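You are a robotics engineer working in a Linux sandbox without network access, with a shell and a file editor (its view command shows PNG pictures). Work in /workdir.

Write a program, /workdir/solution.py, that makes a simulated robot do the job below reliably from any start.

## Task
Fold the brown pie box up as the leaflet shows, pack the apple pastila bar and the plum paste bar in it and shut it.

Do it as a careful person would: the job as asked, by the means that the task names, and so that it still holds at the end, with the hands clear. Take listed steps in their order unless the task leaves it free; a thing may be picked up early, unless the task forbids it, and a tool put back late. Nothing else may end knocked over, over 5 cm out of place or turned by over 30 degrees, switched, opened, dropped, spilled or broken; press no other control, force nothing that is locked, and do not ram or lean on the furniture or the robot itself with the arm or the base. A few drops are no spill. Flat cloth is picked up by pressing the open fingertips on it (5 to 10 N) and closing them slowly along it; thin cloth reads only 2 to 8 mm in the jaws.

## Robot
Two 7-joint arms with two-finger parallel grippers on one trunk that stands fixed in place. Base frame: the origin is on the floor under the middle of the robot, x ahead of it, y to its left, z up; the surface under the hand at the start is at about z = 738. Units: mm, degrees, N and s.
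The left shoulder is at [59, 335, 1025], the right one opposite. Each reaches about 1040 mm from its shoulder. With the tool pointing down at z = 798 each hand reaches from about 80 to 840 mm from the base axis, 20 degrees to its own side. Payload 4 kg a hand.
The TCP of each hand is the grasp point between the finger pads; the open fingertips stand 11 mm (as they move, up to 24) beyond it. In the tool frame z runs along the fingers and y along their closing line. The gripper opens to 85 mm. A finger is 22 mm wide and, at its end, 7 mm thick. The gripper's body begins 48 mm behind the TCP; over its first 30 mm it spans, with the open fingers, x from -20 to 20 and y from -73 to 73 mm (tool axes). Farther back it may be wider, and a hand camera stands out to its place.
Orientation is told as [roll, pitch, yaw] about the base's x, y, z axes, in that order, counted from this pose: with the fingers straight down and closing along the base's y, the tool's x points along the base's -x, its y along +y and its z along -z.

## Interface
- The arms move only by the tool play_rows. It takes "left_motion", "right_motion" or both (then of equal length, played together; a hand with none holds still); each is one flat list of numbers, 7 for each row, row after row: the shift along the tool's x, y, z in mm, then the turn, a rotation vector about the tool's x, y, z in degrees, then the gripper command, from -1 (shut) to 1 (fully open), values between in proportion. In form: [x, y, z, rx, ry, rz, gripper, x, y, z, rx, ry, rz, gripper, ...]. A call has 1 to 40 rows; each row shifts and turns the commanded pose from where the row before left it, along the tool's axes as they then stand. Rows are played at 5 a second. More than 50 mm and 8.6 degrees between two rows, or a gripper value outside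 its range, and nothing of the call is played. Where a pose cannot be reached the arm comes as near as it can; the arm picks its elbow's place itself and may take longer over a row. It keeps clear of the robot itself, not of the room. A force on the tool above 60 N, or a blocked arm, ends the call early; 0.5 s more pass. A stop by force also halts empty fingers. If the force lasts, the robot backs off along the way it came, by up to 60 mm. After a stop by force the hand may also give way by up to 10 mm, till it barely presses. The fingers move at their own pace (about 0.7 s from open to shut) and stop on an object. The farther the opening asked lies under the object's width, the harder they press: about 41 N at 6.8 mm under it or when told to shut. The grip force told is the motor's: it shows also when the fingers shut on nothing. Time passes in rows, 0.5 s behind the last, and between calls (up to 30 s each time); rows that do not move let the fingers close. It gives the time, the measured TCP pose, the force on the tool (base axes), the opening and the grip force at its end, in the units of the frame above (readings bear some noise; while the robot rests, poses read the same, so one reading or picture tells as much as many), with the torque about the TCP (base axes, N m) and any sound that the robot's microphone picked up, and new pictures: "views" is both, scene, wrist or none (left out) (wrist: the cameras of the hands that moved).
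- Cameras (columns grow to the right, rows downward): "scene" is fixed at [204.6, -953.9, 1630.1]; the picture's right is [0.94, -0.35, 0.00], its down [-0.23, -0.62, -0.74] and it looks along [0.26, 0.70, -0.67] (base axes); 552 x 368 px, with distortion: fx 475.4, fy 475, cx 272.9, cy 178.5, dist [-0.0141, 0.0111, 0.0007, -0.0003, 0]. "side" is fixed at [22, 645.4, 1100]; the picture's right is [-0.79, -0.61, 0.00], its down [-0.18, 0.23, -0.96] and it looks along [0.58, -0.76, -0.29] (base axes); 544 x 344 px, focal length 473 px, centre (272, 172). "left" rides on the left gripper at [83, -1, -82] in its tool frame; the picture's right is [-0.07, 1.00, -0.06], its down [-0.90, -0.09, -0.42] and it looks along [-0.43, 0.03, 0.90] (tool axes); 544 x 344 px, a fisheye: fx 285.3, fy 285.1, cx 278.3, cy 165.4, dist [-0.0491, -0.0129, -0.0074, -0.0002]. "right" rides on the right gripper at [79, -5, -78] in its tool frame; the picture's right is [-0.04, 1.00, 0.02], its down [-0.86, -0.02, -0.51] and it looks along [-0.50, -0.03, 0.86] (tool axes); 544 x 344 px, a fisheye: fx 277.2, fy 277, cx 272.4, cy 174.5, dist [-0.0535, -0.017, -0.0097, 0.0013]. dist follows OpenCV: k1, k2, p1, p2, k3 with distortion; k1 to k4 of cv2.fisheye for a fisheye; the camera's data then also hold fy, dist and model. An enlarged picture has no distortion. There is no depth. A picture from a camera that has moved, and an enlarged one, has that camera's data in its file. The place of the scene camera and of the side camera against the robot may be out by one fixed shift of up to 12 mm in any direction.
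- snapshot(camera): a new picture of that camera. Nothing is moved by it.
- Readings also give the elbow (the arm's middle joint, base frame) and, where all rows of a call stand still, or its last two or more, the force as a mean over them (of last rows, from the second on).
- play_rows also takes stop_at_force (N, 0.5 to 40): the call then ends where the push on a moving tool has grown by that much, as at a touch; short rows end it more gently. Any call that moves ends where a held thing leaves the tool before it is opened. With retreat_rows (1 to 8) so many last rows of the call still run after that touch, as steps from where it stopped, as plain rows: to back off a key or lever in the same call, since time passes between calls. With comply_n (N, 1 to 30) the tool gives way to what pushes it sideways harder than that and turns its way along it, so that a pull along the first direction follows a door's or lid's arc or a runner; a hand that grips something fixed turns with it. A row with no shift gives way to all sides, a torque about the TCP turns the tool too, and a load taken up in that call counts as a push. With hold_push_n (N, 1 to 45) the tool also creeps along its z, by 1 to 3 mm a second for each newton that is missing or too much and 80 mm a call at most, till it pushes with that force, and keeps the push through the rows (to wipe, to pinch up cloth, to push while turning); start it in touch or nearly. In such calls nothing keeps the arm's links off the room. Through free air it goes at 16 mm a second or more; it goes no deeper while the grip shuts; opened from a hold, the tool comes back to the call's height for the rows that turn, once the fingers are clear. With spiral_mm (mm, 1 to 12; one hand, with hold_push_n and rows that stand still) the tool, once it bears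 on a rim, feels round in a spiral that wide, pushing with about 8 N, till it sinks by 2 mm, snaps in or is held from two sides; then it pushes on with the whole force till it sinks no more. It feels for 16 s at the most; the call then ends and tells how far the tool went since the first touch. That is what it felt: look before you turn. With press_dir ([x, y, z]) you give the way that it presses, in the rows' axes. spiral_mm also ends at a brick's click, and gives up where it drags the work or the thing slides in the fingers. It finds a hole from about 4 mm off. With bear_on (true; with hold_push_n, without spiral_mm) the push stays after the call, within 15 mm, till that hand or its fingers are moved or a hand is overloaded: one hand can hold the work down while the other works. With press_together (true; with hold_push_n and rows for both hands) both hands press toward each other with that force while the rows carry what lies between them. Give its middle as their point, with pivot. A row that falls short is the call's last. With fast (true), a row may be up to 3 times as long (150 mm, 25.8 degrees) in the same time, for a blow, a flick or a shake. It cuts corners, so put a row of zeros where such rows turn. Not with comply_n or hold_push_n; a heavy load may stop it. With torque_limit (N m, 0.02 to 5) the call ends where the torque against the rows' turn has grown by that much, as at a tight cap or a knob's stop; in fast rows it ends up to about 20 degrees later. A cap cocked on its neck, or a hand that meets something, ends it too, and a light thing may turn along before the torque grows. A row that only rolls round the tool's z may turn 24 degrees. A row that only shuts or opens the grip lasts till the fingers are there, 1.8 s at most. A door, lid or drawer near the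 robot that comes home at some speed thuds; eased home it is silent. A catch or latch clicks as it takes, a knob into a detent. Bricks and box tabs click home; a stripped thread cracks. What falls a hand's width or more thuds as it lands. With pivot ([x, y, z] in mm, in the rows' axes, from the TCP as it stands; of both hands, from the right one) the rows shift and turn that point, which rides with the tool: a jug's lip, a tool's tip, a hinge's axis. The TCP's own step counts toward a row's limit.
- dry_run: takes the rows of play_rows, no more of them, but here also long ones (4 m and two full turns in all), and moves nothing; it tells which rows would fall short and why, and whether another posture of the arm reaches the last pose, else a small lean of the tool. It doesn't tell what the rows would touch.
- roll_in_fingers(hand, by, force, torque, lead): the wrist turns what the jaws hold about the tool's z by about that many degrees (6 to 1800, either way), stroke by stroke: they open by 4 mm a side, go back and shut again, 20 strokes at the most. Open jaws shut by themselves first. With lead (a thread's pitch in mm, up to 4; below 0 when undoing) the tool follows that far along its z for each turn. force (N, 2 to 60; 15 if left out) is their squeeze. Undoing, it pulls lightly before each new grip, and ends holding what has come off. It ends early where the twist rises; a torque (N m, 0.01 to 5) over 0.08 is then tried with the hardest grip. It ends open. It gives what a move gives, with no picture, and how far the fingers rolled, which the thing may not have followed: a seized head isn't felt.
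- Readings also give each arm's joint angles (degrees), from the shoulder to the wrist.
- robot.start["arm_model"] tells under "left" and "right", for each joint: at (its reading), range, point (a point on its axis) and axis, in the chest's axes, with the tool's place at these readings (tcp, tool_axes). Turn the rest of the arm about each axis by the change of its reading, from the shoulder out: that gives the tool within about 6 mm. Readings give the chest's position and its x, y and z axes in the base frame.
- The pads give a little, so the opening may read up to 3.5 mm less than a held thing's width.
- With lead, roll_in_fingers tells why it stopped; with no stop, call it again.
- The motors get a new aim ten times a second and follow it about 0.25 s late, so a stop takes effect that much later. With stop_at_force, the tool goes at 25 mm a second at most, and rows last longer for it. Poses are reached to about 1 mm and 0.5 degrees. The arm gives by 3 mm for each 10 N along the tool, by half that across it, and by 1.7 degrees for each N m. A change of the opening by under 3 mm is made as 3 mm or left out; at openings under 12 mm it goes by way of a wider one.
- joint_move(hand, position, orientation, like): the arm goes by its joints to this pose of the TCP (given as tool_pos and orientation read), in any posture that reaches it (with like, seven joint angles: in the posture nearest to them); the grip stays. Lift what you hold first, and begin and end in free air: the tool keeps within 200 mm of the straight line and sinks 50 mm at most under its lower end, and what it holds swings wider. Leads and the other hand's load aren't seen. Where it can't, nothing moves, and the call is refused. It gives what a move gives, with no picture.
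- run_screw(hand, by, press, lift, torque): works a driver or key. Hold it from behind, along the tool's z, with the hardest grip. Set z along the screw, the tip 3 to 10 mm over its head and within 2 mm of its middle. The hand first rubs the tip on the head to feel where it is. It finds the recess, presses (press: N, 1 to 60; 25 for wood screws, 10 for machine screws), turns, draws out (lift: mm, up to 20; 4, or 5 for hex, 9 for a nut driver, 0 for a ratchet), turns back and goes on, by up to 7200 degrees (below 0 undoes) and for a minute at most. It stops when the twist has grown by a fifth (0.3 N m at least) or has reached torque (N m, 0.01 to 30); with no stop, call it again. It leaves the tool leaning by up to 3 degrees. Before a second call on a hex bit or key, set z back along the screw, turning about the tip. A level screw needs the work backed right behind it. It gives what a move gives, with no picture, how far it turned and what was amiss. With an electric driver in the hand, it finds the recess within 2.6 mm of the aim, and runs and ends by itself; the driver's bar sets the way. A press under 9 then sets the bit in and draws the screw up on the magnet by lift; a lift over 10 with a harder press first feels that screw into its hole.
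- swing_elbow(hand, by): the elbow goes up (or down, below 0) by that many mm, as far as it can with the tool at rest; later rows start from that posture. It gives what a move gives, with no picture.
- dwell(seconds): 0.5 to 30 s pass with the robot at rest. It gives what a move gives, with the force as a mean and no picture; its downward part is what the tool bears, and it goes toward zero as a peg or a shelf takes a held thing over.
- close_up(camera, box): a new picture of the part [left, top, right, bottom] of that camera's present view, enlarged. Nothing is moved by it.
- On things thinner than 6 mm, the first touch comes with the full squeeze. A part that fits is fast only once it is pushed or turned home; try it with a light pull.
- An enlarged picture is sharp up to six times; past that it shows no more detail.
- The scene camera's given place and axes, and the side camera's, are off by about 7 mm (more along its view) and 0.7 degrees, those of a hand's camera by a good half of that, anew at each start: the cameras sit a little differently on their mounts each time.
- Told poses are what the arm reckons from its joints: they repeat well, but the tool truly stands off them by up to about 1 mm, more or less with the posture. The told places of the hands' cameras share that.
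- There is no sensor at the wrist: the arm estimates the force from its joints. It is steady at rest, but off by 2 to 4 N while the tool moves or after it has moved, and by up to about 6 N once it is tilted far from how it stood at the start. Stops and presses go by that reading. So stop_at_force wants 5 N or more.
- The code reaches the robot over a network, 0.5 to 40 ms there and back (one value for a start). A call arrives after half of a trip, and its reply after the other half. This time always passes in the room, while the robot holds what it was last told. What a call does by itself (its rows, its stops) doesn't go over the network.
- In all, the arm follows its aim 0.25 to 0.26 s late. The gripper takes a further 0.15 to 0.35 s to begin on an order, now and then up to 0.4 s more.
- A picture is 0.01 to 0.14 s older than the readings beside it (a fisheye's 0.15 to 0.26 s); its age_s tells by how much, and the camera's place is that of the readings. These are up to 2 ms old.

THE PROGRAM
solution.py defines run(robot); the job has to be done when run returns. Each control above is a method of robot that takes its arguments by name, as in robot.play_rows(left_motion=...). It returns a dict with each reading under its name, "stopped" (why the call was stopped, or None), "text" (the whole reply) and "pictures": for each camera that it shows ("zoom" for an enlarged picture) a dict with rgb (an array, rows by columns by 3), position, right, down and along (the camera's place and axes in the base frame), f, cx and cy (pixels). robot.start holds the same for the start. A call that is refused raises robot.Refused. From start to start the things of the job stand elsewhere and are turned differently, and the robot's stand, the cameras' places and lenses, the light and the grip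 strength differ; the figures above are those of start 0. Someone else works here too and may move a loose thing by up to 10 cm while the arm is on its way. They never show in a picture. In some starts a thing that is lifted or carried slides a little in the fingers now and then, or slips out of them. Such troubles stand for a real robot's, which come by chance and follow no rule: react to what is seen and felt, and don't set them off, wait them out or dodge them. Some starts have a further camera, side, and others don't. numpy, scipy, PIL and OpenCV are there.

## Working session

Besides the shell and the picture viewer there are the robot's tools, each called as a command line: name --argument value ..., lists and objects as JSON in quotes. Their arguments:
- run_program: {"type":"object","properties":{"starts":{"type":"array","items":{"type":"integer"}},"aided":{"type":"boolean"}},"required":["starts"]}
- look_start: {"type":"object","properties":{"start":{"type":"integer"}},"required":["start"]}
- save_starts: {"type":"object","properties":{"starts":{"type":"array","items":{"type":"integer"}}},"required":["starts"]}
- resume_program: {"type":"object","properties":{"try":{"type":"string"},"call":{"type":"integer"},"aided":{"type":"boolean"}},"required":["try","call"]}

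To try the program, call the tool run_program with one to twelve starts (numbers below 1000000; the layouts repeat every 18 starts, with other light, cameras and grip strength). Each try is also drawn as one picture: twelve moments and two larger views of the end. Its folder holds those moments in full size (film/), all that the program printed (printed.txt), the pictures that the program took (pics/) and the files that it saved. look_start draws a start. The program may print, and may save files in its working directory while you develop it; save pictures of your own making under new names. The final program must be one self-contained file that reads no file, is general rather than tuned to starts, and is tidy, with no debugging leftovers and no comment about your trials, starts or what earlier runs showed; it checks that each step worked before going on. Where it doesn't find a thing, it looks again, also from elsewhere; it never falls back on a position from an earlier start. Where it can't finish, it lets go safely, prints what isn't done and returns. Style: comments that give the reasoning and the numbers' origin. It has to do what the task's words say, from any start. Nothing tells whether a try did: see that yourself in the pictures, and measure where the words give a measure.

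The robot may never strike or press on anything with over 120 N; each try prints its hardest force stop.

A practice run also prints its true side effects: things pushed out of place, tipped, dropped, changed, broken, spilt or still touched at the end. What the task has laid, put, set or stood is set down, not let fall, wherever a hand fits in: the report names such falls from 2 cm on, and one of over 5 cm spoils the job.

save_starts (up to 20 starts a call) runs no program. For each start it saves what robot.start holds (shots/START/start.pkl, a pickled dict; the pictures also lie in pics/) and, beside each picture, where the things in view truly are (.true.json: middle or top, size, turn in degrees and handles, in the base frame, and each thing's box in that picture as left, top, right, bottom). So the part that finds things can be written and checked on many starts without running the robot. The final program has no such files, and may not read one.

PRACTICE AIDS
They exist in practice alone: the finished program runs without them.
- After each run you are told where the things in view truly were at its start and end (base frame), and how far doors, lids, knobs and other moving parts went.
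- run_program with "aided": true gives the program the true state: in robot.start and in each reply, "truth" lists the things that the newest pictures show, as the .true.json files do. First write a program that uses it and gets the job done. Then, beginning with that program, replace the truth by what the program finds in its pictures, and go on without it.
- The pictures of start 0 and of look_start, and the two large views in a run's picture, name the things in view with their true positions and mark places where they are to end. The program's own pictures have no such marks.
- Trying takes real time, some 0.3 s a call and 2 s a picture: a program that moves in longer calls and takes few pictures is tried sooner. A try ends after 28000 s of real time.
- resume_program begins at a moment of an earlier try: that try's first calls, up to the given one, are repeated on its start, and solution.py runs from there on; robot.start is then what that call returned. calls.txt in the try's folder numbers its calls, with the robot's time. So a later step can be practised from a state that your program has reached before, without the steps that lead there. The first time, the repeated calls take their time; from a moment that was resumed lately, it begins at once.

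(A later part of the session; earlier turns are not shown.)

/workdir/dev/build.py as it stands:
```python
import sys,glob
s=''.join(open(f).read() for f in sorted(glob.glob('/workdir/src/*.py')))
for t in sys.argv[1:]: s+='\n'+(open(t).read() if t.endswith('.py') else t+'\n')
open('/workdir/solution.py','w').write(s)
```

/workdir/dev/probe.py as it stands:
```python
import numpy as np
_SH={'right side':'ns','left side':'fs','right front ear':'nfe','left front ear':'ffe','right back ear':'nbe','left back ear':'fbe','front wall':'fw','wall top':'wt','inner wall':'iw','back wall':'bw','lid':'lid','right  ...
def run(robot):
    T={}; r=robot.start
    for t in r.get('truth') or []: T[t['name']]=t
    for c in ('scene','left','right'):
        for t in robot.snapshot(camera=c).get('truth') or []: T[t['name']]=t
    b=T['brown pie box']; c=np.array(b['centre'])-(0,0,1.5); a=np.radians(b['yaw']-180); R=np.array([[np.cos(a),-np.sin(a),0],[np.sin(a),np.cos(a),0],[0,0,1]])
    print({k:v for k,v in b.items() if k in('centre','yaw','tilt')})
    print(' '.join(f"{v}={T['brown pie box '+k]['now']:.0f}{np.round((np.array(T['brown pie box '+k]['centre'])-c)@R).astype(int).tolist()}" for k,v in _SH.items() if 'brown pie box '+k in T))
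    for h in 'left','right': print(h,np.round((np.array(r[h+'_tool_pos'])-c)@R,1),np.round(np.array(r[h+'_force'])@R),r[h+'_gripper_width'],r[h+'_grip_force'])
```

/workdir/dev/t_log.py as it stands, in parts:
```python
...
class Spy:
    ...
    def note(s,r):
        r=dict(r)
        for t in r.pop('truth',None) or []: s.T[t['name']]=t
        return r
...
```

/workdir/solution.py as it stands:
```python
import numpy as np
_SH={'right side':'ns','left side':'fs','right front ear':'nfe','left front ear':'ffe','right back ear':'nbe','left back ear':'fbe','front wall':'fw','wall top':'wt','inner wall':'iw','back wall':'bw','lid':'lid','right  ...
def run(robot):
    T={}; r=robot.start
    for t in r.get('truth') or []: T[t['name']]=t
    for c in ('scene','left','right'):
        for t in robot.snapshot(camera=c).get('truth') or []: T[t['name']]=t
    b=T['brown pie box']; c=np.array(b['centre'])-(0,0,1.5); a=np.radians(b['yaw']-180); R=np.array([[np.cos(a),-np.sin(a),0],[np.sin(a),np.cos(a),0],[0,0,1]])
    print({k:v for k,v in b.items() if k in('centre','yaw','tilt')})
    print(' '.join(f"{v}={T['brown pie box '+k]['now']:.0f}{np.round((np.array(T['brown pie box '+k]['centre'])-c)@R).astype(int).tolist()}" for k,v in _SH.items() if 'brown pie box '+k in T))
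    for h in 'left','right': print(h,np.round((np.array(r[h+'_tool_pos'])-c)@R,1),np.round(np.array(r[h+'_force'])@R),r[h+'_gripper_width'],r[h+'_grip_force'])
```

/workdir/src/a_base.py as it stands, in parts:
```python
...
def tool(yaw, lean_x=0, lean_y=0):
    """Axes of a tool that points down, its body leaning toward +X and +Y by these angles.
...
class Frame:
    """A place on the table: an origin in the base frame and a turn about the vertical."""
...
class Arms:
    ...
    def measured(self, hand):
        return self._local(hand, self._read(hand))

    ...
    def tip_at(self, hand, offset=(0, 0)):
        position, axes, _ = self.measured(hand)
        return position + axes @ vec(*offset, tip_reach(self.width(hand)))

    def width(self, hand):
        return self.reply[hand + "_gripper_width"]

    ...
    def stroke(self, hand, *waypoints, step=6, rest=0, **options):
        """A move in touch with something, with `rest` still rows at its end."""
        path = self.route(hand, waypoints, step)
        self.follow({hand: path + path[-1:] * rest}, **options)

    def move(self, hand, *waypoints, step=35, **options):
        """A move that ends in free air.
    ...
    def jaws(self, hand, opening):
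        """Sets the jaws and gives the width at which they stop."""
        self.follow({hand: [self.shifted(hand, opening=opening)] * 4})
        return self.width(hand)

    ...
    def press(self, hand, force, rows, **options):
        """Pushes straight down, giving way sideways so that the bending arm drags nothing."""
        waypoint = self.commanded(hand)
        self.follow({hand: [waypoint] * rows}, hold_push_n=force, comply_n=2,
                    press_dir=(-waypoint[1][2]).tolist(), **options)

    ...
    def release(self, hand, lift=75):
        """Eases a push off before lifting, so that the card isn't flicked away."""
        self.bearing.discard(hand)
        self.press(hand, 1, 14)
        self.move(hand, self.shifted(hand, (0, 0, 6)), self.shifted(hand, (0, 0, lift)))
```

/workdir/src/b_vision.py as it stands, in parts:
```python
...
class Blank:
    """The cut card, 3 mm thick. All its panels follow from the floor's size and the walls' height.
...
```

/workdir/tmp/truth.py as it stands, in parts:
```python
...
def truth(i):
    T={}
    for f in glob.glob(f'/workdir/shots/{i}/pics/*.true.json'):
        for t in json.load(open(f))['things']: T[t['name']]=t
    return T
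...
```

resume_program --try "072_start111" --call 120 --aided true

```text
start 111: the program ran to its end; ended at 385 s after 3 calls; force stops 0; side effects: pie box is still touched; pie box front is still touched; pie box inner is still touched; picture: runs/074_start111/film.png
truly, at the start (base frame, mm): brown pie box middle [613.0, -145.0, 749.0], turned 173.0 degrees; apple pastila bar middle [686.0, 161.0, 768.0], turned 30.0 degrees; brown pie box inside top [612.0, -146.0, 751.0], turned 173.0 degrees; plum paste bar middle [645.0, 226.0, 768.0], turned 55.0 degrees; brown pie box right side middle [510.0, -132.0, 749.0], turned to -0.0 degrees (shut 90.0, open 0.0); brown pie box right back ear middle [498.0, -232.0, 749.0], turned to 0.0 degrees (shut 90.0, open 0.0); brown pie box back wall middle [600.0, -245.0, 749.0], turned to -0.0 degrees (shut 90.0, open 0.0); brown pie box right front ear middle [522.0, -32.0, 749.0], turned to -0.0 degrees (shut 90.0, open 0.0); brown pie box right lid wing middle [496.0, -332.0, 749.0], turned to 0.0 degrees (shut 90.0, open 0.0); brown pie box front wall middle [625.0, -45.0, 749.0], turned to -0.0 degrees (shut 90.0, open 0.0); brown pie box lid middle [589.0, -340.0, 749.0], turned to 0.0 degrees (shut 90.0, open 0.0); brown pie box wall top middle [628.0, -15.0, 749.0], turned to -0.0 degrees (shut 90.0, open 0.0); brown pie box left side middle [716.0, -157.0, 749.0], turned to -0.0 degrees (shut 90.0, open 0.0); brown pie box left back ear middle [703.0, -257.0, 749.0], turned to 0.0 degrees (shut 90.0, open 0.0); brown pie box inner wall middle [632.0, 14.0, 749.0], turned to -0.0 degrees (shut 90.0, open 0.0); brown pie box left lid wing middle [681.0, -354.0, 749.0], turned to 0.0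 degrees (shut 90.0, open 0.0)
truly, at the end (base frame, mm): brown pie box middle [546.0, -185.0, 749.0], turned 168.0 degrees; apple pastila bar middle [686.0, 161.0, 768.0], turned 30.0 degrees; brown pie box inside top [545.0, -187.0, 751.0], turned 168.0 degrees; plum paste bar middle [645.0, 226.0, 768.0], turned 55.0 degrees; brown pie box right front ear middle [514.0, -105.0, 775.0], turned to 89.6 degrees (shut 90.0, open 0.0); brown pie box wall top middle [561.0, -115.0, 802.0], turned to 88.0 degrees (shut 90.0, open 0.0); brown pie box inner wall middle [558.0, -126.0, 777.0], turned to 75.5 degrees (shut 90.0, open 0.0); brown pie box front wall middle [561.0, -112.0, 776.0], turned to 88.8 degrees (shut 90.0, open 0.0); brown pie box right back ear middle [483.0, -246.0, 775.0], turned to 87.6 degrees (shut 90.0, open 0.0); brown pie box left back ear middle [578.0, -267.0, 775.0], turned to 86.8 degrees (shut 90.0, open 0.0); brown pie box back wall middle [524.0, -284.0, 749.0], turned to 0.0 degrees (shut 90.0, open 0.0); brown pie box right side middle [470.0, -169.0, 776.0], turned to 89.9 degrees (shut 90.0, open 0.0); brown pie box left side middle [621.0, -201.0, 776.0], turned to 89.9 degrees (shut 90.0, open 0.0); brown pie box left front ear middle [607.0, -125.0, 775.0], turned to 89.6 degrees (shut 90.0, open 0.0); brown pie box lid middle [504.0, -377.0, 749.0], turned to -0.0 degrees (shut 90.0, open 0.0); brown pie box right lid wing middle [413.0, -361.0, 749.0], turned to 0.0 degrees (shut 90.0, open 0.0)
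truly, parts that move: brown pie box right side turns from 90 (shut) to 0 (open) degrees: -0 at the start, -0 to 161.4 on the way, 89.9 at the end; brown pie box right back ear turns from 90 (shut) to 0 (open) degrees: 0 at the start, -78.9 to 150.7 on the way, 87.6 at the end; brown pie box back wall turns from 90 (shut) to 0 (open) degrees: -0 at the start, -0.4 to 0.5 on the way, 0 at the end; brown pie box right front ear turns from 90 (shut) to 0 (open) degrees: -0 at the start, -78.9 to 149.7 on the way, 89.6 at the end; brown pie box right lid wing turns from 90 (shut) to 0 (open) degrees: 0 at the start, 0 to 0 on the way, 0 at the end; brown pie box front wall turns from 90 (shut) to 0 (open) degrees: -0 at the start, -0.8 to 88.9 on the way, 88.8 at the end; brown pie box lid turns from 90 (shut) to 0 (open) degrees: 0 at the start, 0 to 0.1 on the way, -0 at the end; brown pie box wall top turns from 90 (shut) to 0 (open) degrees: -0 at the start, -0.2 to 97 on the way, 88 at the end
{'centre': [546.0, -185.0, 749.0], 'yaw': 168.0, 'tilt': 0}
ns=90[-78, 0, 28] fs=90[77, 0, 28] nfe=90[-48, 72, 28] ffe=90[47, 71, 28] nbe=88[-49, -73, 28] fbe=87[48, -74, 28] fw=89[-1, 75, 28] wt=88[0, 72, 54] iw=75[-1, 60, 30] bw=0[-1, -101, 2] lid=-0[-1, -197, 2] nw=0[-94, -200, 2]
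left [-41.6  67.8  51. ] [ 4. -3. -3.] 18.1 24.7
right [ -0.6 -34.7  28.6] [-2.  1. 40.] 0.0 14.8
```

```bash
cd /workdir; for d in runs/06[5-9]_* runs/07[0-3]_*; do [ -f $d/log.txt ] && grep -q '== lock_tabs' $d/log.txt && echo "$(basename $d) $(grep -o 'WLH\[[^]]*\]' $d/printed.txt) $(sed -n '/== roll_inner/,/== lock_tabs/p' $d/log.txt | grep -v == | tail -n +4 | sed -E 's/.*p\[[^ ]* [^ ]* ([^]]*)\].*F\[[^ ]* [^ ]* ([^]]*)\] g([0-9.]*)\/([0-9]*).*/\3(\2,z\1)/' | tr '\n' ' ') $(sed -n '/== lock_tabs/,/== place/p' $d/log.txt | grep -m1 -o 'g[0-9.]*/[0-9]*')"; done
```

```text
068_start36 WLH[143 155 52] 23.5(3,z27) 18.5(-3,z27) 14.5(-1,z28) 14.1(-1,z28) 9.7(-7,z28)  g9.7/25
068_start37 WLH[141 164 50] 23.5(1,z25) 16.8(-2,z24) 9.6(-0,z25)  g9.6/3
068_start38 WLH[154 141 57] 15.5(-1,z29) 10.8(-1,z29)  g9.9/9
068_start40 WLH[141 150 49] 24.0(2,z25) 18.0(-0,z26) 12.5(-1,z27) 9.5(-2,z27)  g9.5/31
068_start41 WLH[168 143 55] 25.2(8,z28) 17.6(2,z28) 10.4(1,z29)  g10.4/11
068_start42 WLH[154 168 55] 24.8(4,z27) 20.4(0,z27) 19.2(0,z27) 18.8(0,z27) 18.3(0,z27) 17.6(-1,z27) 9.2(-9,z29)  g9.2/23
068_start43 WLH[165 155 52] 17.6(1,z26) 9.6(2,z26)  g9.6/5
068_start45 WLH[163 144 48] 18.9(-2,z25) 12.5(0,z26) 9.6(-2,z26)  g9.6/38
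071_start39 WLH[156 150 53] 16.5(-2,z28) 11.1(0,z28) 9.2(0,z27)  g9.2/32
071_start42 WLH[154 168 55] 23.2(8,z28) 18.8(-3,z28) 18.8(-2,z28) 18.3(-2,z28) 18.3(-4,z28) 15.5(-6,z29) 9.7(-11,z30)  g9.2/26
071_start44 WLH[160 146 53] 17.3(-0,z27) 10.4(0,z28)  g10.4/8
071_start46 WLH[164 154 58] 27.2(2,z25) 17.9(-0,z25) 12.9(-0,z26) 9.5(-0,z26)  g9.5/17
071_start47 WLH[156 142 57] 14.9(0,z25) 9.6(-0,z26)  g9.6/25
071_start48 WLH[158 170 52] 18.0(-4,z28) 16.0(-3,z28) 9.2(-0,z29)  g9.2/36
071_start49 WLH[159 164 50] 16.8(-1,z26) 12.4(-1,z26) 9.2(-1,z25)  g9.2/27
071_start50 WLH[157 146 57] 27.2(2,z27) 19.2(-4,z27) 16.3(-3,z27) 15.7(-3,z27) 9.1(-4,z28)  g9.1/27
071_start51 WLH[145 150 51] 13.9(-2,z26) 9.3(0,z26)  g9.3/23
071_start53 WLH[162 154 57] 18.2(2,z26) 15.2(1,z26) 14.4(1,z26) 9.1(-1,z27)  g9.1/22
073_start111 WLH[155 149 53] 19.2(-4,z27) 18.5(-3,z27) 18.5(-3,z27) 15.9(-5,z27) 9.2(-9,z28)  g9.2/25
073_start117 WLH[162 143 48] 19.6(-5,z27) 19.2(-0,z27) 19.2(-0,z27) 19.2(-3,z27) 9.6(-5,z29)  g9.2/23
```

```bash
cd /workdir
cat > dev/t_exp.py <<'E'
def run(robot):
    spy=Spy(robot); job=spy.job=Job(spy); spy.step='exp'
    for c in ('scene','left','right'): spy.note(robot.snapshot(camera=c))
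    b=spy.T['brown pie box']; job.frame=Frame(*b['centre'][:2],b['centre'][2]-1.6,(b['yaw'])%360-180); job.blank=Blank(*WLH)
    try: EXP(job)
    except (Unfinished,robot.Refused) as e: print('FAILED',e)
    pickle.dump(VIEWS,open('views.pkl','wb'))
E
cat > tmp/e1.py <<'E'
WLH=155,149,53
def EXP(self):
    foot=vec(42-self.blank.side,self.blank.front,0)
    for opening, rise in (0, 3), (0, 6), (0, 9):
        z = self.tip_at("left")[2] + rise
        self.stroke("left", tip(foot + (0, -3.5, z), tool(180, -20), opening), rest=3)
E
python3 dev/build.py dev/t_log.py dev/t_exp.py tmp/e1.py
```

```text
(no output)
```

resume_program --try "072_start111" --call 120 --aided true

```text
start 111: the program ran to its end; ended at 390 s after 6 calls; force stops 0; side effects: pie box is still touched; pie box front is still touched; pie box inner is still touched; picture: runs/075_start111/film.png
truly, at the start (base frame, mm): brown pie box middle [613.0, -145.0, 749.0], turned 173.0 degrees; apple pastila bar middle [686.0, 161.0, 768.0], turned 30.0 degrees; brown pie box inside top [612.0, -146.0, 751.0], turned 173.0 degrees; plum paste bar middle [645.0, 226.0, 768.0], turned 55.0 degrees; brown pie box right side middle [510.0, -132.0, 749.0], turned to -0.0 degrees (shut 90.0, open 0.0); brown pie box right back ear middle [498.0, -232.0, 749.0], turned to 0.0 degrees (shut 90.0, open 0.0); brown pie box back wall middle [600.0, -245.0, 749.0], turned to -0.0 degrees (shut 90.0, open 0.0); brown pie box right front ear middle [522.0, -32.0, 749.0], turned to -0.0 degrees (shut 90.0, open 0.0); brown pie box right lid wing middle [496.0, -332.0, 749.0], turned to 0.0 degrees (shut 90.0, open 0.0); brown pie box front wall middle [625.0, -45.0, 749.0],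 turned to -0.0 degrees (shut 90.0, open 0.0); brown pie box lid middle [589.0, -340.0, 749.0], turned to 0.0 degrees (shut 90.0, open 0.0); brown pie box wall top middle [628.0, -15.0, 749.0], turned to -0.0 degrees (shut 90.0, open 0.0); brown pie box left side middle [716.0, -157.0, 749.0], turned to -0.0 degrees (shut 90.0, open 0.0); brown pie box left back ear middle [703.0, -257.0, 749.0], turned to 0.0 degrees (shut 90.0, open 0.0); brown pie box inner wall middle [632.0, 14.0, 749.0], turned to -0.0 degrees (shut 90.0, open 0.0); brown pie box left lid wing middle [681.0, -354.0, 749.0], turned to 0.0 degrees (shut 90.0, open 0.0)
truly, at the end (base frame, mm): brown pie box middle [545.0, -184.0, 750.0], turned 168.0 degrees; apple pastila bar middle [686.0, 161.0, 768.0], turned 30.0 degrees; brown pie box inside top [544.0, -186.0, 751.0], turned 168.0 degrees; plum paste bar middle [645.0, 226.0, 768.0], turned 55.0 degrees; brown pie box wall top middle [559.0, -115.0, 804.0], turned to 69.6 degrees (shut 90.0, open 0.0); brown pie box inner wall middle [558.0, -118.0, 779.0], turned to 110.4 degrees (shut 90.0, open 0.0); brown pie box front wall middle [560.0, -111.0, 776.0], turned to 90.0 degrees (shut 90.0, open 0.0); brown pie box right back ear middle [483.0, -246.0, 775.0], turned to 87.6 degrees (shut 90.0, open 0.0); brown pie box left back ear middle [577.0, -266.0, 775.0], turned to 86.8 degrees (shut 90.0, open 0.0); brown pie box back wall middle [524.0, -283.0, 749.0], turned to 0.3 degrees (shut 90.0, open 0.0); brown pie box right side middle [469.0, -169.0, 776.0], turned to 89.9 degrees (shut 90.0, open 0.0); brown pie box left side middle [621.0, -200.0, 776.0], turned to 89.9 degrees (shut 90.0, open 0.0); brown pie box left front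 ear middle [606.0, -124.0, 776.0], turned to 89.6 degrees (shut 90.0, open 0.0); brown pie box lid middle [505.0, -377.0, 749.0], turned to -0.0 degrees (shut 90.0, open 0.0); brown pie box right lid wing middle [414.0, -361.0, 749.0], turned to 0.0 degrees (shut 90.0, open 0.0); brown pie box left lid wing middle [595.0, -399.0, 749.0], turned to 0.0 degrees (shut 90.0, open 0.0)
truly, parts that move: brown pie box right side turns from 90 (shut) to 0 (open) degrees: -0 at the start, -0 to 89.9 on the way, 89.9 at the end; brown pie box right back ear turns from 90 (shut) to 0 (open) degrees: 0 at the start, 0 to 87.6 on the way, 87.6 at the end; brown pie box back wall turns from 90 (shut) to 0 (open) degrees: -0 at the start, -0 to 0.3 on the way, 0.3 at the end; brown pie box right front ear turns from 90 (shut) to 0 (open) degrees: -0 at the start, -0 to -0 on the way, -0 at the end; brown pie box right lid wing turns from 90 (shut) to 0 (open) degrees: 0 at the start, 0 to 0 on the way, 0 at the end; brown pie box front wall turns from 90 (shut) to 0 (open) degrees: -0 at the start, -0 to 90 on the way, 90 at the end; brown pie box lid turns from 90 (shut) to 0 (open) degrees: 0 at the start, 0 to 0 on the way, -0 at the end; brown pie box wall top turns from 90 (shut) to 0 (open) degrees: -0 at the start, -0 to 88.1 on the way, 69.6 at the end
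```

```bash
cd /workdir && cat $(ls -d runs/* | tail -1)/log.txt | cut -c1-200
```

```text
1 EXP+4 | l p[-34 71 30] e[2 0 -1] F[6 -5 -5] g9.6/22 | ns=90 fs=90 nbe=88 fbe=87 fw=90 wt=70 iw=110
2 EXP+4 | l p[-35 72 30] e[1 0 -6] F[7 -6 -11] g9.6/21 |
3 EXP+4 | l p[-35 72 31] e[0 0 -8] F[7 -6 -14] g9.6/22 |
```

```bash
cd /workdir && cp dev/probe.py solution.py
```

```text
(no output)
```

resume_program --try "072_start111" --call 123 --aided true

```text
start 111: the program ran to its end; ended at 389 s after 3 calls; force stops 0; side effects: pie box is still touched; pie box front is still touched; pie box inner is still touched; picture: runs/076_start111/film.png
truly, at the start (base frame, mm): brown pie box middle [613.0, -145.0, 749.0], turned 173.0 degrees; apple pastila bar middle [686.0, 161.0, 768.0], turned 30.0 degrees; brown pie box inside top [612.0, -146.0, 751.0], turned 173.0 degrees; plum paste bar middle [645.0, 226.0, 768.0], turned 55.0 degrees; brown pie box right side middle [510.0, -132.0, 749.0], turned to -0.0 degrees (shut 90.0, open 0.0); brown pie box right back ear middle [498.0, -232.0, 749.0], turned to 0.0 degrees (shut 90.0, open 0.0); brown pie box back wall middle [600.0, -245.0, 749.0], turned to -0.0 degrees (shut 90.0, open 0.0); brown pie box right front ear middle [522.0, -32.0, 749.0], turned to -0.0 degrees (shut 90.0, open 0.0); brown pie box right lid wing middle [496.0, -332.0, 749.0], turned to 0.0 degrees (shut 90.0, open 0.0); brown pie box front wall middle [625.0, -45.0, 749.0], turned to -0.0 degrees (shut 90.0, open 0.0); brown pie box lid middle [589.0, -340.0, 749.0], turned to 0.0 degrees (shut 90.0, open 0.0); brown pie box wall top middle [628.0, -15.0, 749.0], turned to -0.0 degrees (shut 90.0, open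 0.0); brown pie box left side middle [716.0, -157.0, 749.0], turned to -0.0 degrees (shut 90.0, open 0.0); brown pie box left back ear middle [703.0, -257.0, 749.0], turned to 0.0 degrees (shut 90.0, open 0.0); brown pie box inner wall middle [632.0, 14.0, 749.0], turned to -0.0 degrees (shut 90.0, open 0.0); brown pie box left lid wing middle [681.0, -354.0, 749.0], turned to 0.0 degrees (shut 90.0, open 0.0)
truly, at the end (base frame, mm): brown pie box middle [545.0, -185.0, 749.0], turned 168.0 degrees; apple pastila bar middle [686.0, 161.0, 768.0], turned 30.0 degrees; brown pie box inside top [545.0, -187.0, 751.0], turned 168.0 degrees; plum paste bar middle [645.0, 226.0, 768.0], turned 55.0 degrees; brown pie box wall top middle [560.0, -115.0, 803.0], turned to 69.4 degrees (shut 90.0, open 0.0); brown pie box inner wall middle [559.0, -118.0, 778.0], turned to 110.6 degrees (shut 90.0, open 0.0); brown pie box front wall middle [561.0, -112.0, 776.0], turned to 90.0 degrees (shut 90.0, open 0.0); brown pie box right back ear middle [483.0, -246.0, 775.0], turned to 87.5 degrees (shut 90.0, open 0.0); brown pie box left back ear middle [578.0, -266.0, 775.0], turned to 86.8 degrees (shut 90.0, open 0.0); brown pie box back wall middle [524.0, -284.0, 749.0], turned to 0.0 degrees (shut 90.0, open 0.0); brown pie box right side middle [469.0, -169.0, 776.0], turned to 89.9 degrees (shut 90.0, open 0.0); brown pie box left side middle [621.0, -201.0, 776.0], turned to 89.9 degrees (shut 90.0, open 0.0); brown pie box left front ear middle [607.0, -125.0, 775.0], turned to 89.6 degrees (shut 90.0, open 0.0); brown pie box lid middle [505.0, -377.0, 749.0], turned to -0.0 degrees (shut 90.0, open 0.0); brown pie box right lid wing middle [413.0, -361.0, 749.0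], turned to 0.0 degrees (shut 90.0, open 0.0); brown pie box left lid wing middle [595.0, -400.0, 749.0], turned to 0.0 degrees (shut 90.0, open 0.0)
truly, parts that move: brown pie box right side turns from 90 (shut) to 0 (open) degrees: -0 at the start, -0 to 89.9 on the way, 89.9 at the end; brown pie box right back ear turns from 90 (shut) to 0 (open) degrees: 0 at the start, 0 to 87.6 on the way, 87.5 at the end; brown pie box back wall turns from 90 (shut) to 0 (open) degrees: -0 at the start, -0 to -0 on the way, 0 at the end; brown pie box right front ear turns from 90 (shut) to 0 (open) degrees: -0 at the start, -0 to -0 on the way, -0 at the end; brown pie box right lid wing turns from 90 (shut) to 0 (open) degrees: 0 at the start, 0 to 0 on the way, 0 at the end; brown pie box front wall turns from 90 (shut) to 0 (open) degrees: -0 at the start, -0 to 90 on the way, 90 at the end; brown pie box lid turns from 90 (shut) to 0 (open) degrees: 0 at the start, 0 to 0 on the way, -0 at the end; brown pie box wall top turns from 90 (shut) to 0 (open) degrees: -0 at the start, -0 to 88.1 on the way, 69.4 at the end
{'centre': [545.0, -185.0, 749.0], 'yaw': 168.0, 'tilt': 0}
ns=90[-78, 0, 28] fs=90[78, 0, 28] ffe=90[48, 72, 28] nbe=88[-48, -73, 28] fbe=87[49, -72, 28] fw=90[0, 75, 28] wt=69[0, 72, 56] iw=111[0, 68, 30] bw=0[0, -101, 2] lid=-0[1, -196, 2] nw=0[-93, -200, 2] fwg=0[94, -200, 2] flap=0[1, -287, 2]
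left [-41.3  71.4  52.9] [  4.  -2. -12.] 9.6 24.7
right [  0.2 -34.4  28.6] [-2.  1. 41.] 0.0 14.8
```

resume_program --try "072_start111" --call 129 --aided true

```text
start 111: the program ran to its end; ended at 403 s after 3 calls; force stops 0; side effects: pie box front is still touched; pie box roll is still touched; pie box inner is still touched; picture: runs/077_start111/film.png
truly, at the start (base frame, mm): brown pie box middle [613.0, -145.0, 749.0], turned 173.0 degrees; apple pastila bar middle [686.0, 161.0, 768.0], turned 30.0 degrees; brown pie box inside top [612.0, -146.0, 751.0], turned 173.0 degrees; plum paste bar middle [645.0, 226.0, 768.0], turned 55.0 degrees; brown pie box right side middle [510.0, -132.0, 749.0], turned to -0.0 degrees (shut 90.0, open 0.0); brown pie box right back ear middle [498.0, -232.0, 749.0], turned to 0.0 degrees (shut 90.0, open 0.0); brown pie box back wall middle [600.0, -245.0, 749.0], turned to -0.0 degrees (shut 90.0, open 0.0); brown pie box right front ear middle [522.0, -32.0, 749.0], turned to -0.0 degrees (shut 90.0, open 0.0); brown pie box right lid wing middle [496.0, -332.0, 749.0], turned to 0.0 degrees (shut 90.0, open 0.0); brown pie box front wall middle [625.0, -45.0, 749.0], turned to -0.0 degrees (shut 90.0, open 0.0); brown pie box lid middle [589.0, -340.0, 749.0], turned to 0.0 degrees (shut 90.0, open 0.0); brown pie box wall top middle [628.0, -15.0, 749.0], turned to -0.0 degrees (shut 90.0, open 0.0); brown pie box left side middle [716.0, -157.0, 749.0], turned to -0.0 degrees (shut 90.0, open 0.0); brown pie box left back ear middle [703.0, -257.0, 749.0], turned to 0.0 degrees (shut 90.0, open 0.0); brown pie box inner wall middle [632.0, 14.0, 749.0], turned to -0.0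 degrees (shut 90.0, open 0.0); brown pie box left lid wing middle [681.0, -354.0, 749.0], turned to 0.0 degrees (shut 90.0, open 0.0)
truly, at the end (base frame, mm): brown pie box middle [544.0, -185.0, 749.0], turned 167.0 degrees; apple pastila bar middle [686.0, 161.0, 768.0], turned 30.0 degrees; brown pie box inside top [544.0, -186.0, 751.0], turned 167.0 degrees; plum paste bar middle [645.0, 226.0, 768.0], turned 55.0 degrees; brown pie box wall top middle [560.0, -115.0, 803.0], turned to 71.0 degrees (shut 90.0, open 0.0); brown pie box inner wall middle [559.0, -121.0, 778.0], turned to 103.2 degrees (shut 90.0, open 0.0); brown pie box front wall middle [561.0, -112.0, 776.0], turned to 89.4 degrees (shut 90.0, open 0.0); brown pie box left front ear middle [607.0, -126.0, 775.0], turned to 89.6 degrees (shut 90.0, open 0.0); brown pie box right side middle [469.0, -168.0, 776.0], turned to 89.8 degrees (shut 90.0, open 0.0); brown pie box left side middle [620.0, -202.0, 776.0], turned to 89.8 degrees (shut 90.0, open 0.0); brown pie box right back ear middle [481.0, -245.0, 775.0], turned to 87.5 degrees (shut 90.0, open 0.0); brown pie box left back ear middle [575.0, -267.0, 776.0], turned to 86.7 degrees (shut 90.0, open 0.0); brown pie box back wall middle [522.0, -283.0, 749.0], turned to -0.1 degrees (shut 90.0, open 0.0); pie box leaflet middle [892.0, -194.0, 880.0], turned -97.0 degrees; brown pie box lid middle [501.0, -376.0, 749.0], turned to 0.0 degrees (shut 90.0, open 0.0); brown pie box left lid wing middle [591.0, -400.0, 749.0], turned to 0.0 degrees (shut 90.0, open 0.0)
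truly, parts that move: brown pie box right side turns from 90 (shut) to 0 (open) degrees: -0 at the start, -0 to 89.9 on the way, 89.8 at the end; brown pie box right back ear turns from 90 (shut) to 0 (open) degrees: 0 at the start, 0 to 87.6 on the way, 87.5 at the end; brown pie box back wall turns from 90 (shut) to 0 (open) degrees: -0 at the start, -0.4 to -0 on the way, -0.1 at the end; brown pie box right front ear turns from 90 (shut) to 0 (open) degrees: -0 at the start, -0 to -0 on the way, -0 at the end; brown pie box right lid wing turns from 90 (shut) to 0 (open) degrees: 0 at the start, 0 to 0 on the way, 0 at the end; brown pie box front wall turns from 90 (shut) to 0 (open) degrees: -0 at the start, -0 to 90 on the way, 89.4 at the end; brown pie box lid turns from 90 (shut) to 0 (open) degrees: 0 at the start, 0 to 0 on the way, 0 at the end; brown pie box wall top turns from 90 (shut) to 0 (open) degrees: -0 at the start, -0 to 88.1 on the way, 71 at the end
{'centre': [544.0, -185.0, 749.0], 'yaw': 167.0, 'tilt': 0}
ns=90[-77, 0, 28] fs=90[78, 1, 28] ffe=90[48, 72, 28] nbe=88[-48, -73, 28] fbe=87[49, -73, 28] fw=89[0, 75, 28] wt=71[0, 72, 56] iw=103[0, 66, 30] bw=-0[1, -100, 2] lid=0[1, -196, 2] nw=0[-91, -200, 2] fwg=0[94, -199, 2]
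left [-41.6  70.5  53.5] [2. 1. 1.] 11.8 8.4
right [62.7 63.9 81. ] [-3. -1. 33.] 0.0 14.8
```

```bash
cd /workdir && cat > tmp/e1.py <<'E'
WLH=155,149,53
def EXP(self):
    foot=vec(42-self.blank.side,self.blank.front,0); ax=tool(180,-20)
    def inner(y,z,o): return tip(foot+(0,y,z),ax,o,(0,o/2))
    z=self.tip_at('left')[2]
    self.stroke("left", inner(-19,z-3,32), step=3, rest=3)
    for k in range(1,7):
        self.stroke("left", inner(-19+2.5*k,z-3+1.2*k,32), step=3, rest=2)
    for o in (24,16,8,0):
        self.stroke("left", inner(-5,z+4.2,o), step=3, rest=2)
E
python3 dev/build.py dev/t_log.py dev/t_exp.py tmp/e1.py
```

```text
(no output)
```

resume_program --try "072_start111" --call 120 --aided true

```text
start 111: the program ran to its end; ended at 399 s after 14 calls; force stops 0; side effects: pie box is still touched; pie box front is still touched; pie box inner is still touched; picture: runs/078_start111/film.png
truly, at the start (base frame, mm): brown pie box middle [613.0, -145.0, 749.0], turned 173.0 degrees; apple pastila bar middle [686.0, 161.0, 768.0], turned 30.0 degrees; brown pie box inside top [612.0, -146.0, 751.0], turned 173.0 degrees; plum paste bar middle [645.0, 226.0, 768.0], turned 55.0 degrees; brown pie box right side middle [510.0, -132.0, 749.0], turned to -0.0 degrees (shut 90.0, open 0.0); brown pie box right back ear middle [498.0, -232.0, 749.0], turned to 0.0 degrees (shut 90.0, open 0.0); brown pie box back wall middle [600.0, -245.0, 749.0], turned to -0.0 degrees (shut 90.0, open 0.0); brown pie box right front ear middle [522.0, -32.0, 749.0], turned to -0.0 degrees (shut 90.0, open 0.0); brown pie box right lid wing middle [496.0, -332.0, 749.0], turned to 0.0 degrees (shut 90.0, open 0.0); brown pie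 box front wall middle [625.0, -45.0, 749.0], turned to -0.0 degrees (shut 90.0, open 0.0); brown pie box lid middle [589.0, -340.0, 749.0], turned to 0.0 degrees (shut 90.0, open 0.0); brown pie box wall top middle [628.0, -15.0, 749.0], turned to -0.0 degrees (shut 90.0, open 0.0); brown pie box left side middle [716.0, -157.0, 749.0], turned to -0.0 degrees (shut 90.0, open 0.0); brown pie box left back ear middle [703.0, -257.0, 749.0], turned to 0.0 degrees (shut 90.0, open 0.0); brown pie box inner wall middle [632.0, 14.0, 749.0], turned to -0.0 degrees (shut 90.0, open 0.0); brown pie box left lid wing middle [681.0, -354.0, 749.0], turned to 0.0 degrees (shut 90.0, open 0.0)
truly, at the end (base frame, mm): brown pie box middle [546.0, -184.0, 749.0], turned 168.0 degrees; apple pastila bar middle [686.0, 161.0, 768.0], turned 30.0 degrees; brown pie box inside top [545.0, -186.0, 751.0], turned 168.0 degrees; plum paste bar middle [645.0, 226.0, 768.0], turned 55.0 degrees; brown pie box wall top middle [561.0, -114.0, 802.0], turned to 80.5 degrees (shut 90.0, open 0.0); brown pie box inner wall middle [559.0, -123.0, 778.0], turned to 86.8 degrees (shut 90.0, open 0.0); brown pie box front wall middle [562.0, -111.0, 776.0], turned to 88.9 degrees (shut 90.0, open 0.0); brown pie box right back ear middle [483.0, -245.0, 775.0], turned to 87.5 degrees (shut 90.0, open 0.0); brown pie box left back ear middle [578.0, -266.0, 775.0], turned to 86.8 degrees (shut 90.0, open 0.0); brown pie box back wall middle [524.0, -283.0, 749.0], turned to 0.0 degrees (shut 90.0, open 0.0); brown pie box right side middle [470.0, -168.0, 776.0], turned to 89.9 degrees (shut 90.0, open 0.0); brown pie box left side middle [622.0, -201.0, 776.0], turned to 89.9 degrees (shut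 90.0, open 0.0); brown pie box lid middle [504.0, -376.0, 749.0], turned to -0.0 degrees (shut 90.0, open 0.0); brown pie box right lid wing middle [413.0, -360.0, 749.0], turned to 0.0 degrees (shut 90.0, open 0.0); brown pie box left lid wing middle [594.0, -399.0, 749.0], turned to 0.0 degrees (shut 90.0, open 0.0); brown pie box lid flap middle [485.0, -465.0, 749.0], turned to 0.0 degrees (shut 90.0, open 0.0)
truly, parts that move: brown pie box right side turns from 90 (shut) to 0 (open) degrees: -0 at the start, -0 to 89.9 on the way, 89.9 at the end; brown pie box right back ear turns from 90 (shut) to 0 (open) degrees: 0 at the start, 0 to 87.6 on the way, 87.5 at the end; brown pie box back wall turns from 90 (shut) to 0 (open) degrees: -0 at the start, -0 to -0 on the way, 0 at the end; brown pie box right front ear turns from 90 (shut) to 0 (open) degrees: -0 at the start, -0 to -0 on the way, -0 at the end; brown pie box right lid wing turns from 90 (shut) to 0 (open) degrees: 0 at the start, 0 to 0 on the way, 0 at the end; brown pie box front wall turns from 90 (shut) to 0 (open) degrees: -0 at the start, -0 to 88.9 on the way, 88.9 at the end; brown pie box lid turns from 90 (shut) to 0 (open) degrees: 0 at the start, 0 to 0 on the way, -0 at the end; brown pie box wall top turns from 90 (shut) to 0 (open) degrees: -0 at the start, -0 to 88.1 on the way, 80.5 at the end
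```

```bash
cd /workdir && cat $(ls -d runs/* | tail -1)/log.txt | cut -c1-200
```

```text
1 EXP+4 | l p[-35 72 28] e[0 1 3] F[2 -3 1] g32.6/2 | ns=90 fs=90 nbe=88 fbe=87 fw=89 wt=87 iw=72
2 EXP+6 | l p[-36 74 28] e[-1 0 1] F[1 -3 -1] g32.9/1 | iw=76
3 EXP+6 | l p[-37 75 28] e[-1 -2 0] F[1 -5 -2] g32.9/2 |
4 EXP+6 | l p[-37 75 29] e[-2 -4 0] F[0 -6 -2] g33.3/3 |
5 EXP+6 | l p[-38 76 31] e[-2 -5 1] F[-0 -8 -3] g33.7/4 |
6 EXP+6 | l p[-38 77 32] e[-2 -7 0] F[0 -10 -3] g34.0/5 | iw=78
7 EXP+6 | l p[-38 78 33] e[-3 -8 0] F[1 -12 -4] g34.4/6 | wt=85 iw=80
8 EXP+8 | l p[-38 75 33] e[-3 -7 1] F[-0 -9 -2] g26.3/5 |
9 EXP+8 | l p[-38 71 33] e[-3 -6 1] F[-0 -8 -2] g18.5/4 | iw=82
10 EXP+8 | l p[-38 70 33] e[-3 -3 1] F[-1 -5 -0] g15.2/17 | wt=81 iw=86
11 EXP+8 | l p[-38 70 33] e[-3 1 1] F[-3 -0 1] g15.2/16 |
```

```bash
cd /workdir && cat > tmp/e1.py <<'E'
WLH=155,149,53
def EXP(self):
    blank=self.blank
    foot=vec(42-self.blank.side,self.blank.front,0); ax=tool(180,-20)
    def inner(y,z,o): return tip(foot+(0,y,z),ax,o,(0,o/2))
    z=self.tip_at('left')[2]
    self.stroke("left", inner(-26,z-3,34), step=3, rest=3)
    for z in 20,16,13,10:
        self.stroke("left", inner(-26,z,34), step=3, rest=2)
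    for opening, rise in (20,0),(13, 1), (8, 1), (0, 1), (0, 3), (0, 6), (0, 9):
        z = self.tip_at("left")[2] + rise
        self.stroke("left", tip(foot + (0, -3.5 if opening<20 else -8, z), ax, opening), rest=3)
        if self.width("left") < 11:
            break
    self.stroke("left", self.measured("left")); self.jaws('left',0)
    self.release("right", 90)
    spot, axes = (blank.side - 22, blank.front - 5), tool(90, 8, -30)
    self.move("right", tip((spot[0], spot[1] - 50, blank.height + 45), axes, 0),
              tip((*spot, blank.height + 12), axes, 0, (7, 0)))
    for force in 20,32, 45:
        self.press("right", force, 12)
E
python3 dev/build.py dev/t_log.py dev/t_exp.py tmp/e1.py
```

```text
(no output)
```

resume_program --try "072_start111" --call 120 --aided true

```text
start 111: the program ran to its end; ended at 415 s after 19 calls; force stops 0; side effects: pie box front is still touched; pie box roll is still touched; pie box inner is still touched; picture: runs/079_start111/film.png
truly, at the start (base frame, mm): brown pie box middle [613.0, -145.0, 749.0], turned 173.0 degrees; apple pastila bar middle [686.0, 161.0, 768.0], turned 30.0 degrees; brown pie box inside top [612.0, -146.0, 751.0], turned 173.0 degrees; plum paste bar middle [645.0, 226.0, 768.0], turned 55.0 degrees; brown pie box right side middle [510.0, -132.0, 749.0], turned to -0.0 degrees (shut 90.0, open 0.0); brown pie box right back ear middle [498.0, -232.0, 749.0], turned to 0.0 degrees (shut 90.0, open 0.0); brown pie box back wall middle [600.0, -245.0, 749.0], turned to -0.0 degrees (shut 90.0, open 0.0); brown pie box right front ear middle [522.0, -32.0, 749.0], turned to -0.0 degrees (shut 90.0, open 0.0); brown pie box right lid wing middle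 [496.0, -332.0, 749.0], turned to 0.0 degrees (shut 90.0, open 0.0); brown pie box front wall middle [625.0, -45.0, 749.0], turned to -0.0 degrees (shut 90.0, open 0.0); brown pie box lid middle [589.0, -340.0, 749.0], turned to 0.0 degrees (shut 90.0, open 0.0); brown pie box wall top middle [628.0, -15.0, 749.0], turned to -0.0 degrees (shut 90.0, open 0.0); brown pie box left side middle [716.0, -157.0, 749.0], turned to -0.0 degrees (shut 90.0, open 0.0); brown pie box left back ear middle [703.0, -257.0, 749.0], turned to 0.0 degrees (shut 90.0, open 0.0); brown pie box inner wall middle [632.0, 14.0, 749.0], turned to -0.0 degrees (shut 90.0, open 0.0); brown pie box left lid wing middle [681.0, -354.0, 749.0], turned to 0.0 degrees (shut 90.0, open 0.0)
truly, at the end (base frame, mm): brown pie box middle [545.0, -183.0, 749.0], turned 167.0 degrees; apple pastila bar middle [686.0, 161.0, 768.0], turned 30.0 degrees; brown pie box inside top [545.0, -185.0, 751.0], turned 167.0 degrees; plum paste bar middle [645.0, 226.0, 768.0], turned 55.0 degrees; brown pie box inner wall middle [561.0, -117.0, 776.0], turned to 90.7 degrees (shut 90.0, open 0.0); brown pie box front wall middle [562.0, -111.0, 776.0], turned to 90.5 degrees (shut 90.0, open 0.0); brown pie box wall top middle [561.0, -115.0, 802.0], turned to 89.9 degrees (shut 90.0, open 0.0); brown pie box left front ear middle [608.0, -125.0, 776.0], turned to 90.0 degrees (shut 90.0, open 0.0); brown pie box right side middle [469.0, -166.0, 776.0], turned to 89.5 degrees (shut 90.0, open 0.0); brown pie box left side middle [621.0, -201.0, 776.0], turned to 89.2 degrees (shut 90.0, open 0.0); brown pie box right back ear middle [481.0, -243.0, 776.0], turned to 87.5 degrees (shut 90.0, open 0.0); brown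 pie box left back ear middle [576.0, -265.0, 776.0], turned to 86.8 degrees (shut 90.0, open 0.0); brown pie box back wall middle [522.0, -282.0, 749.0], turned to -0.0 degrees (shut 90.0, open 0.0); pie box leaflet middle [892.0, -194.0, 880.0], turned -97.0 degrees; brown pie box lid middle [500.0, -375.0, 749.0], turned to -0.0 degrees (shut 90.0, open 0.0); brown pie box left lid wing middle [590.0, -399.0, 749.0], turned to 0.0 degrees (shut 90.0, open 0.0)
truly, parts that move: brown pie box right side turns from 90 (shut) to 0 (open) degrees: -0 at the start, -0 to 89.9 on the way, 89.5 at the end; brown pie box right back ear turns from 90 (shut) to 0 (open) degrees: 0 at the start, 0 to 87.6 on the way, 87.5 at the end; brown pie box back wall turns from 90 (shut) to 0 (open) degrees: -0 at the start, -0 to 0.7 on the way, -0 at the end; brown pie box right front ear turns from 90 (shut) to 0 (open) degrees: -0 at the start, -0 to -0 on the way, -0 at the end; brown pie box right lid wing turns from 90 (shut) to 0 (open) degrees: 0 at the start, 0 to 0 on the way, 0 at the end; brown pie box front wall turns from 90 (shut) to 0 (open) degrees: -0 at the start, -0 to 90.5 on the way, 90.5 at the end; brown pie box lid turns from 90 (shut) to 0 (open) degrees: 0 at the start, 0 to 0 on the way, -0 at the end; brown pie box wall top turns from 90 (shut) to 0 (open) degrees: -0 at the start, -0 to 93.5 on the way, 89.9 at the end
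```

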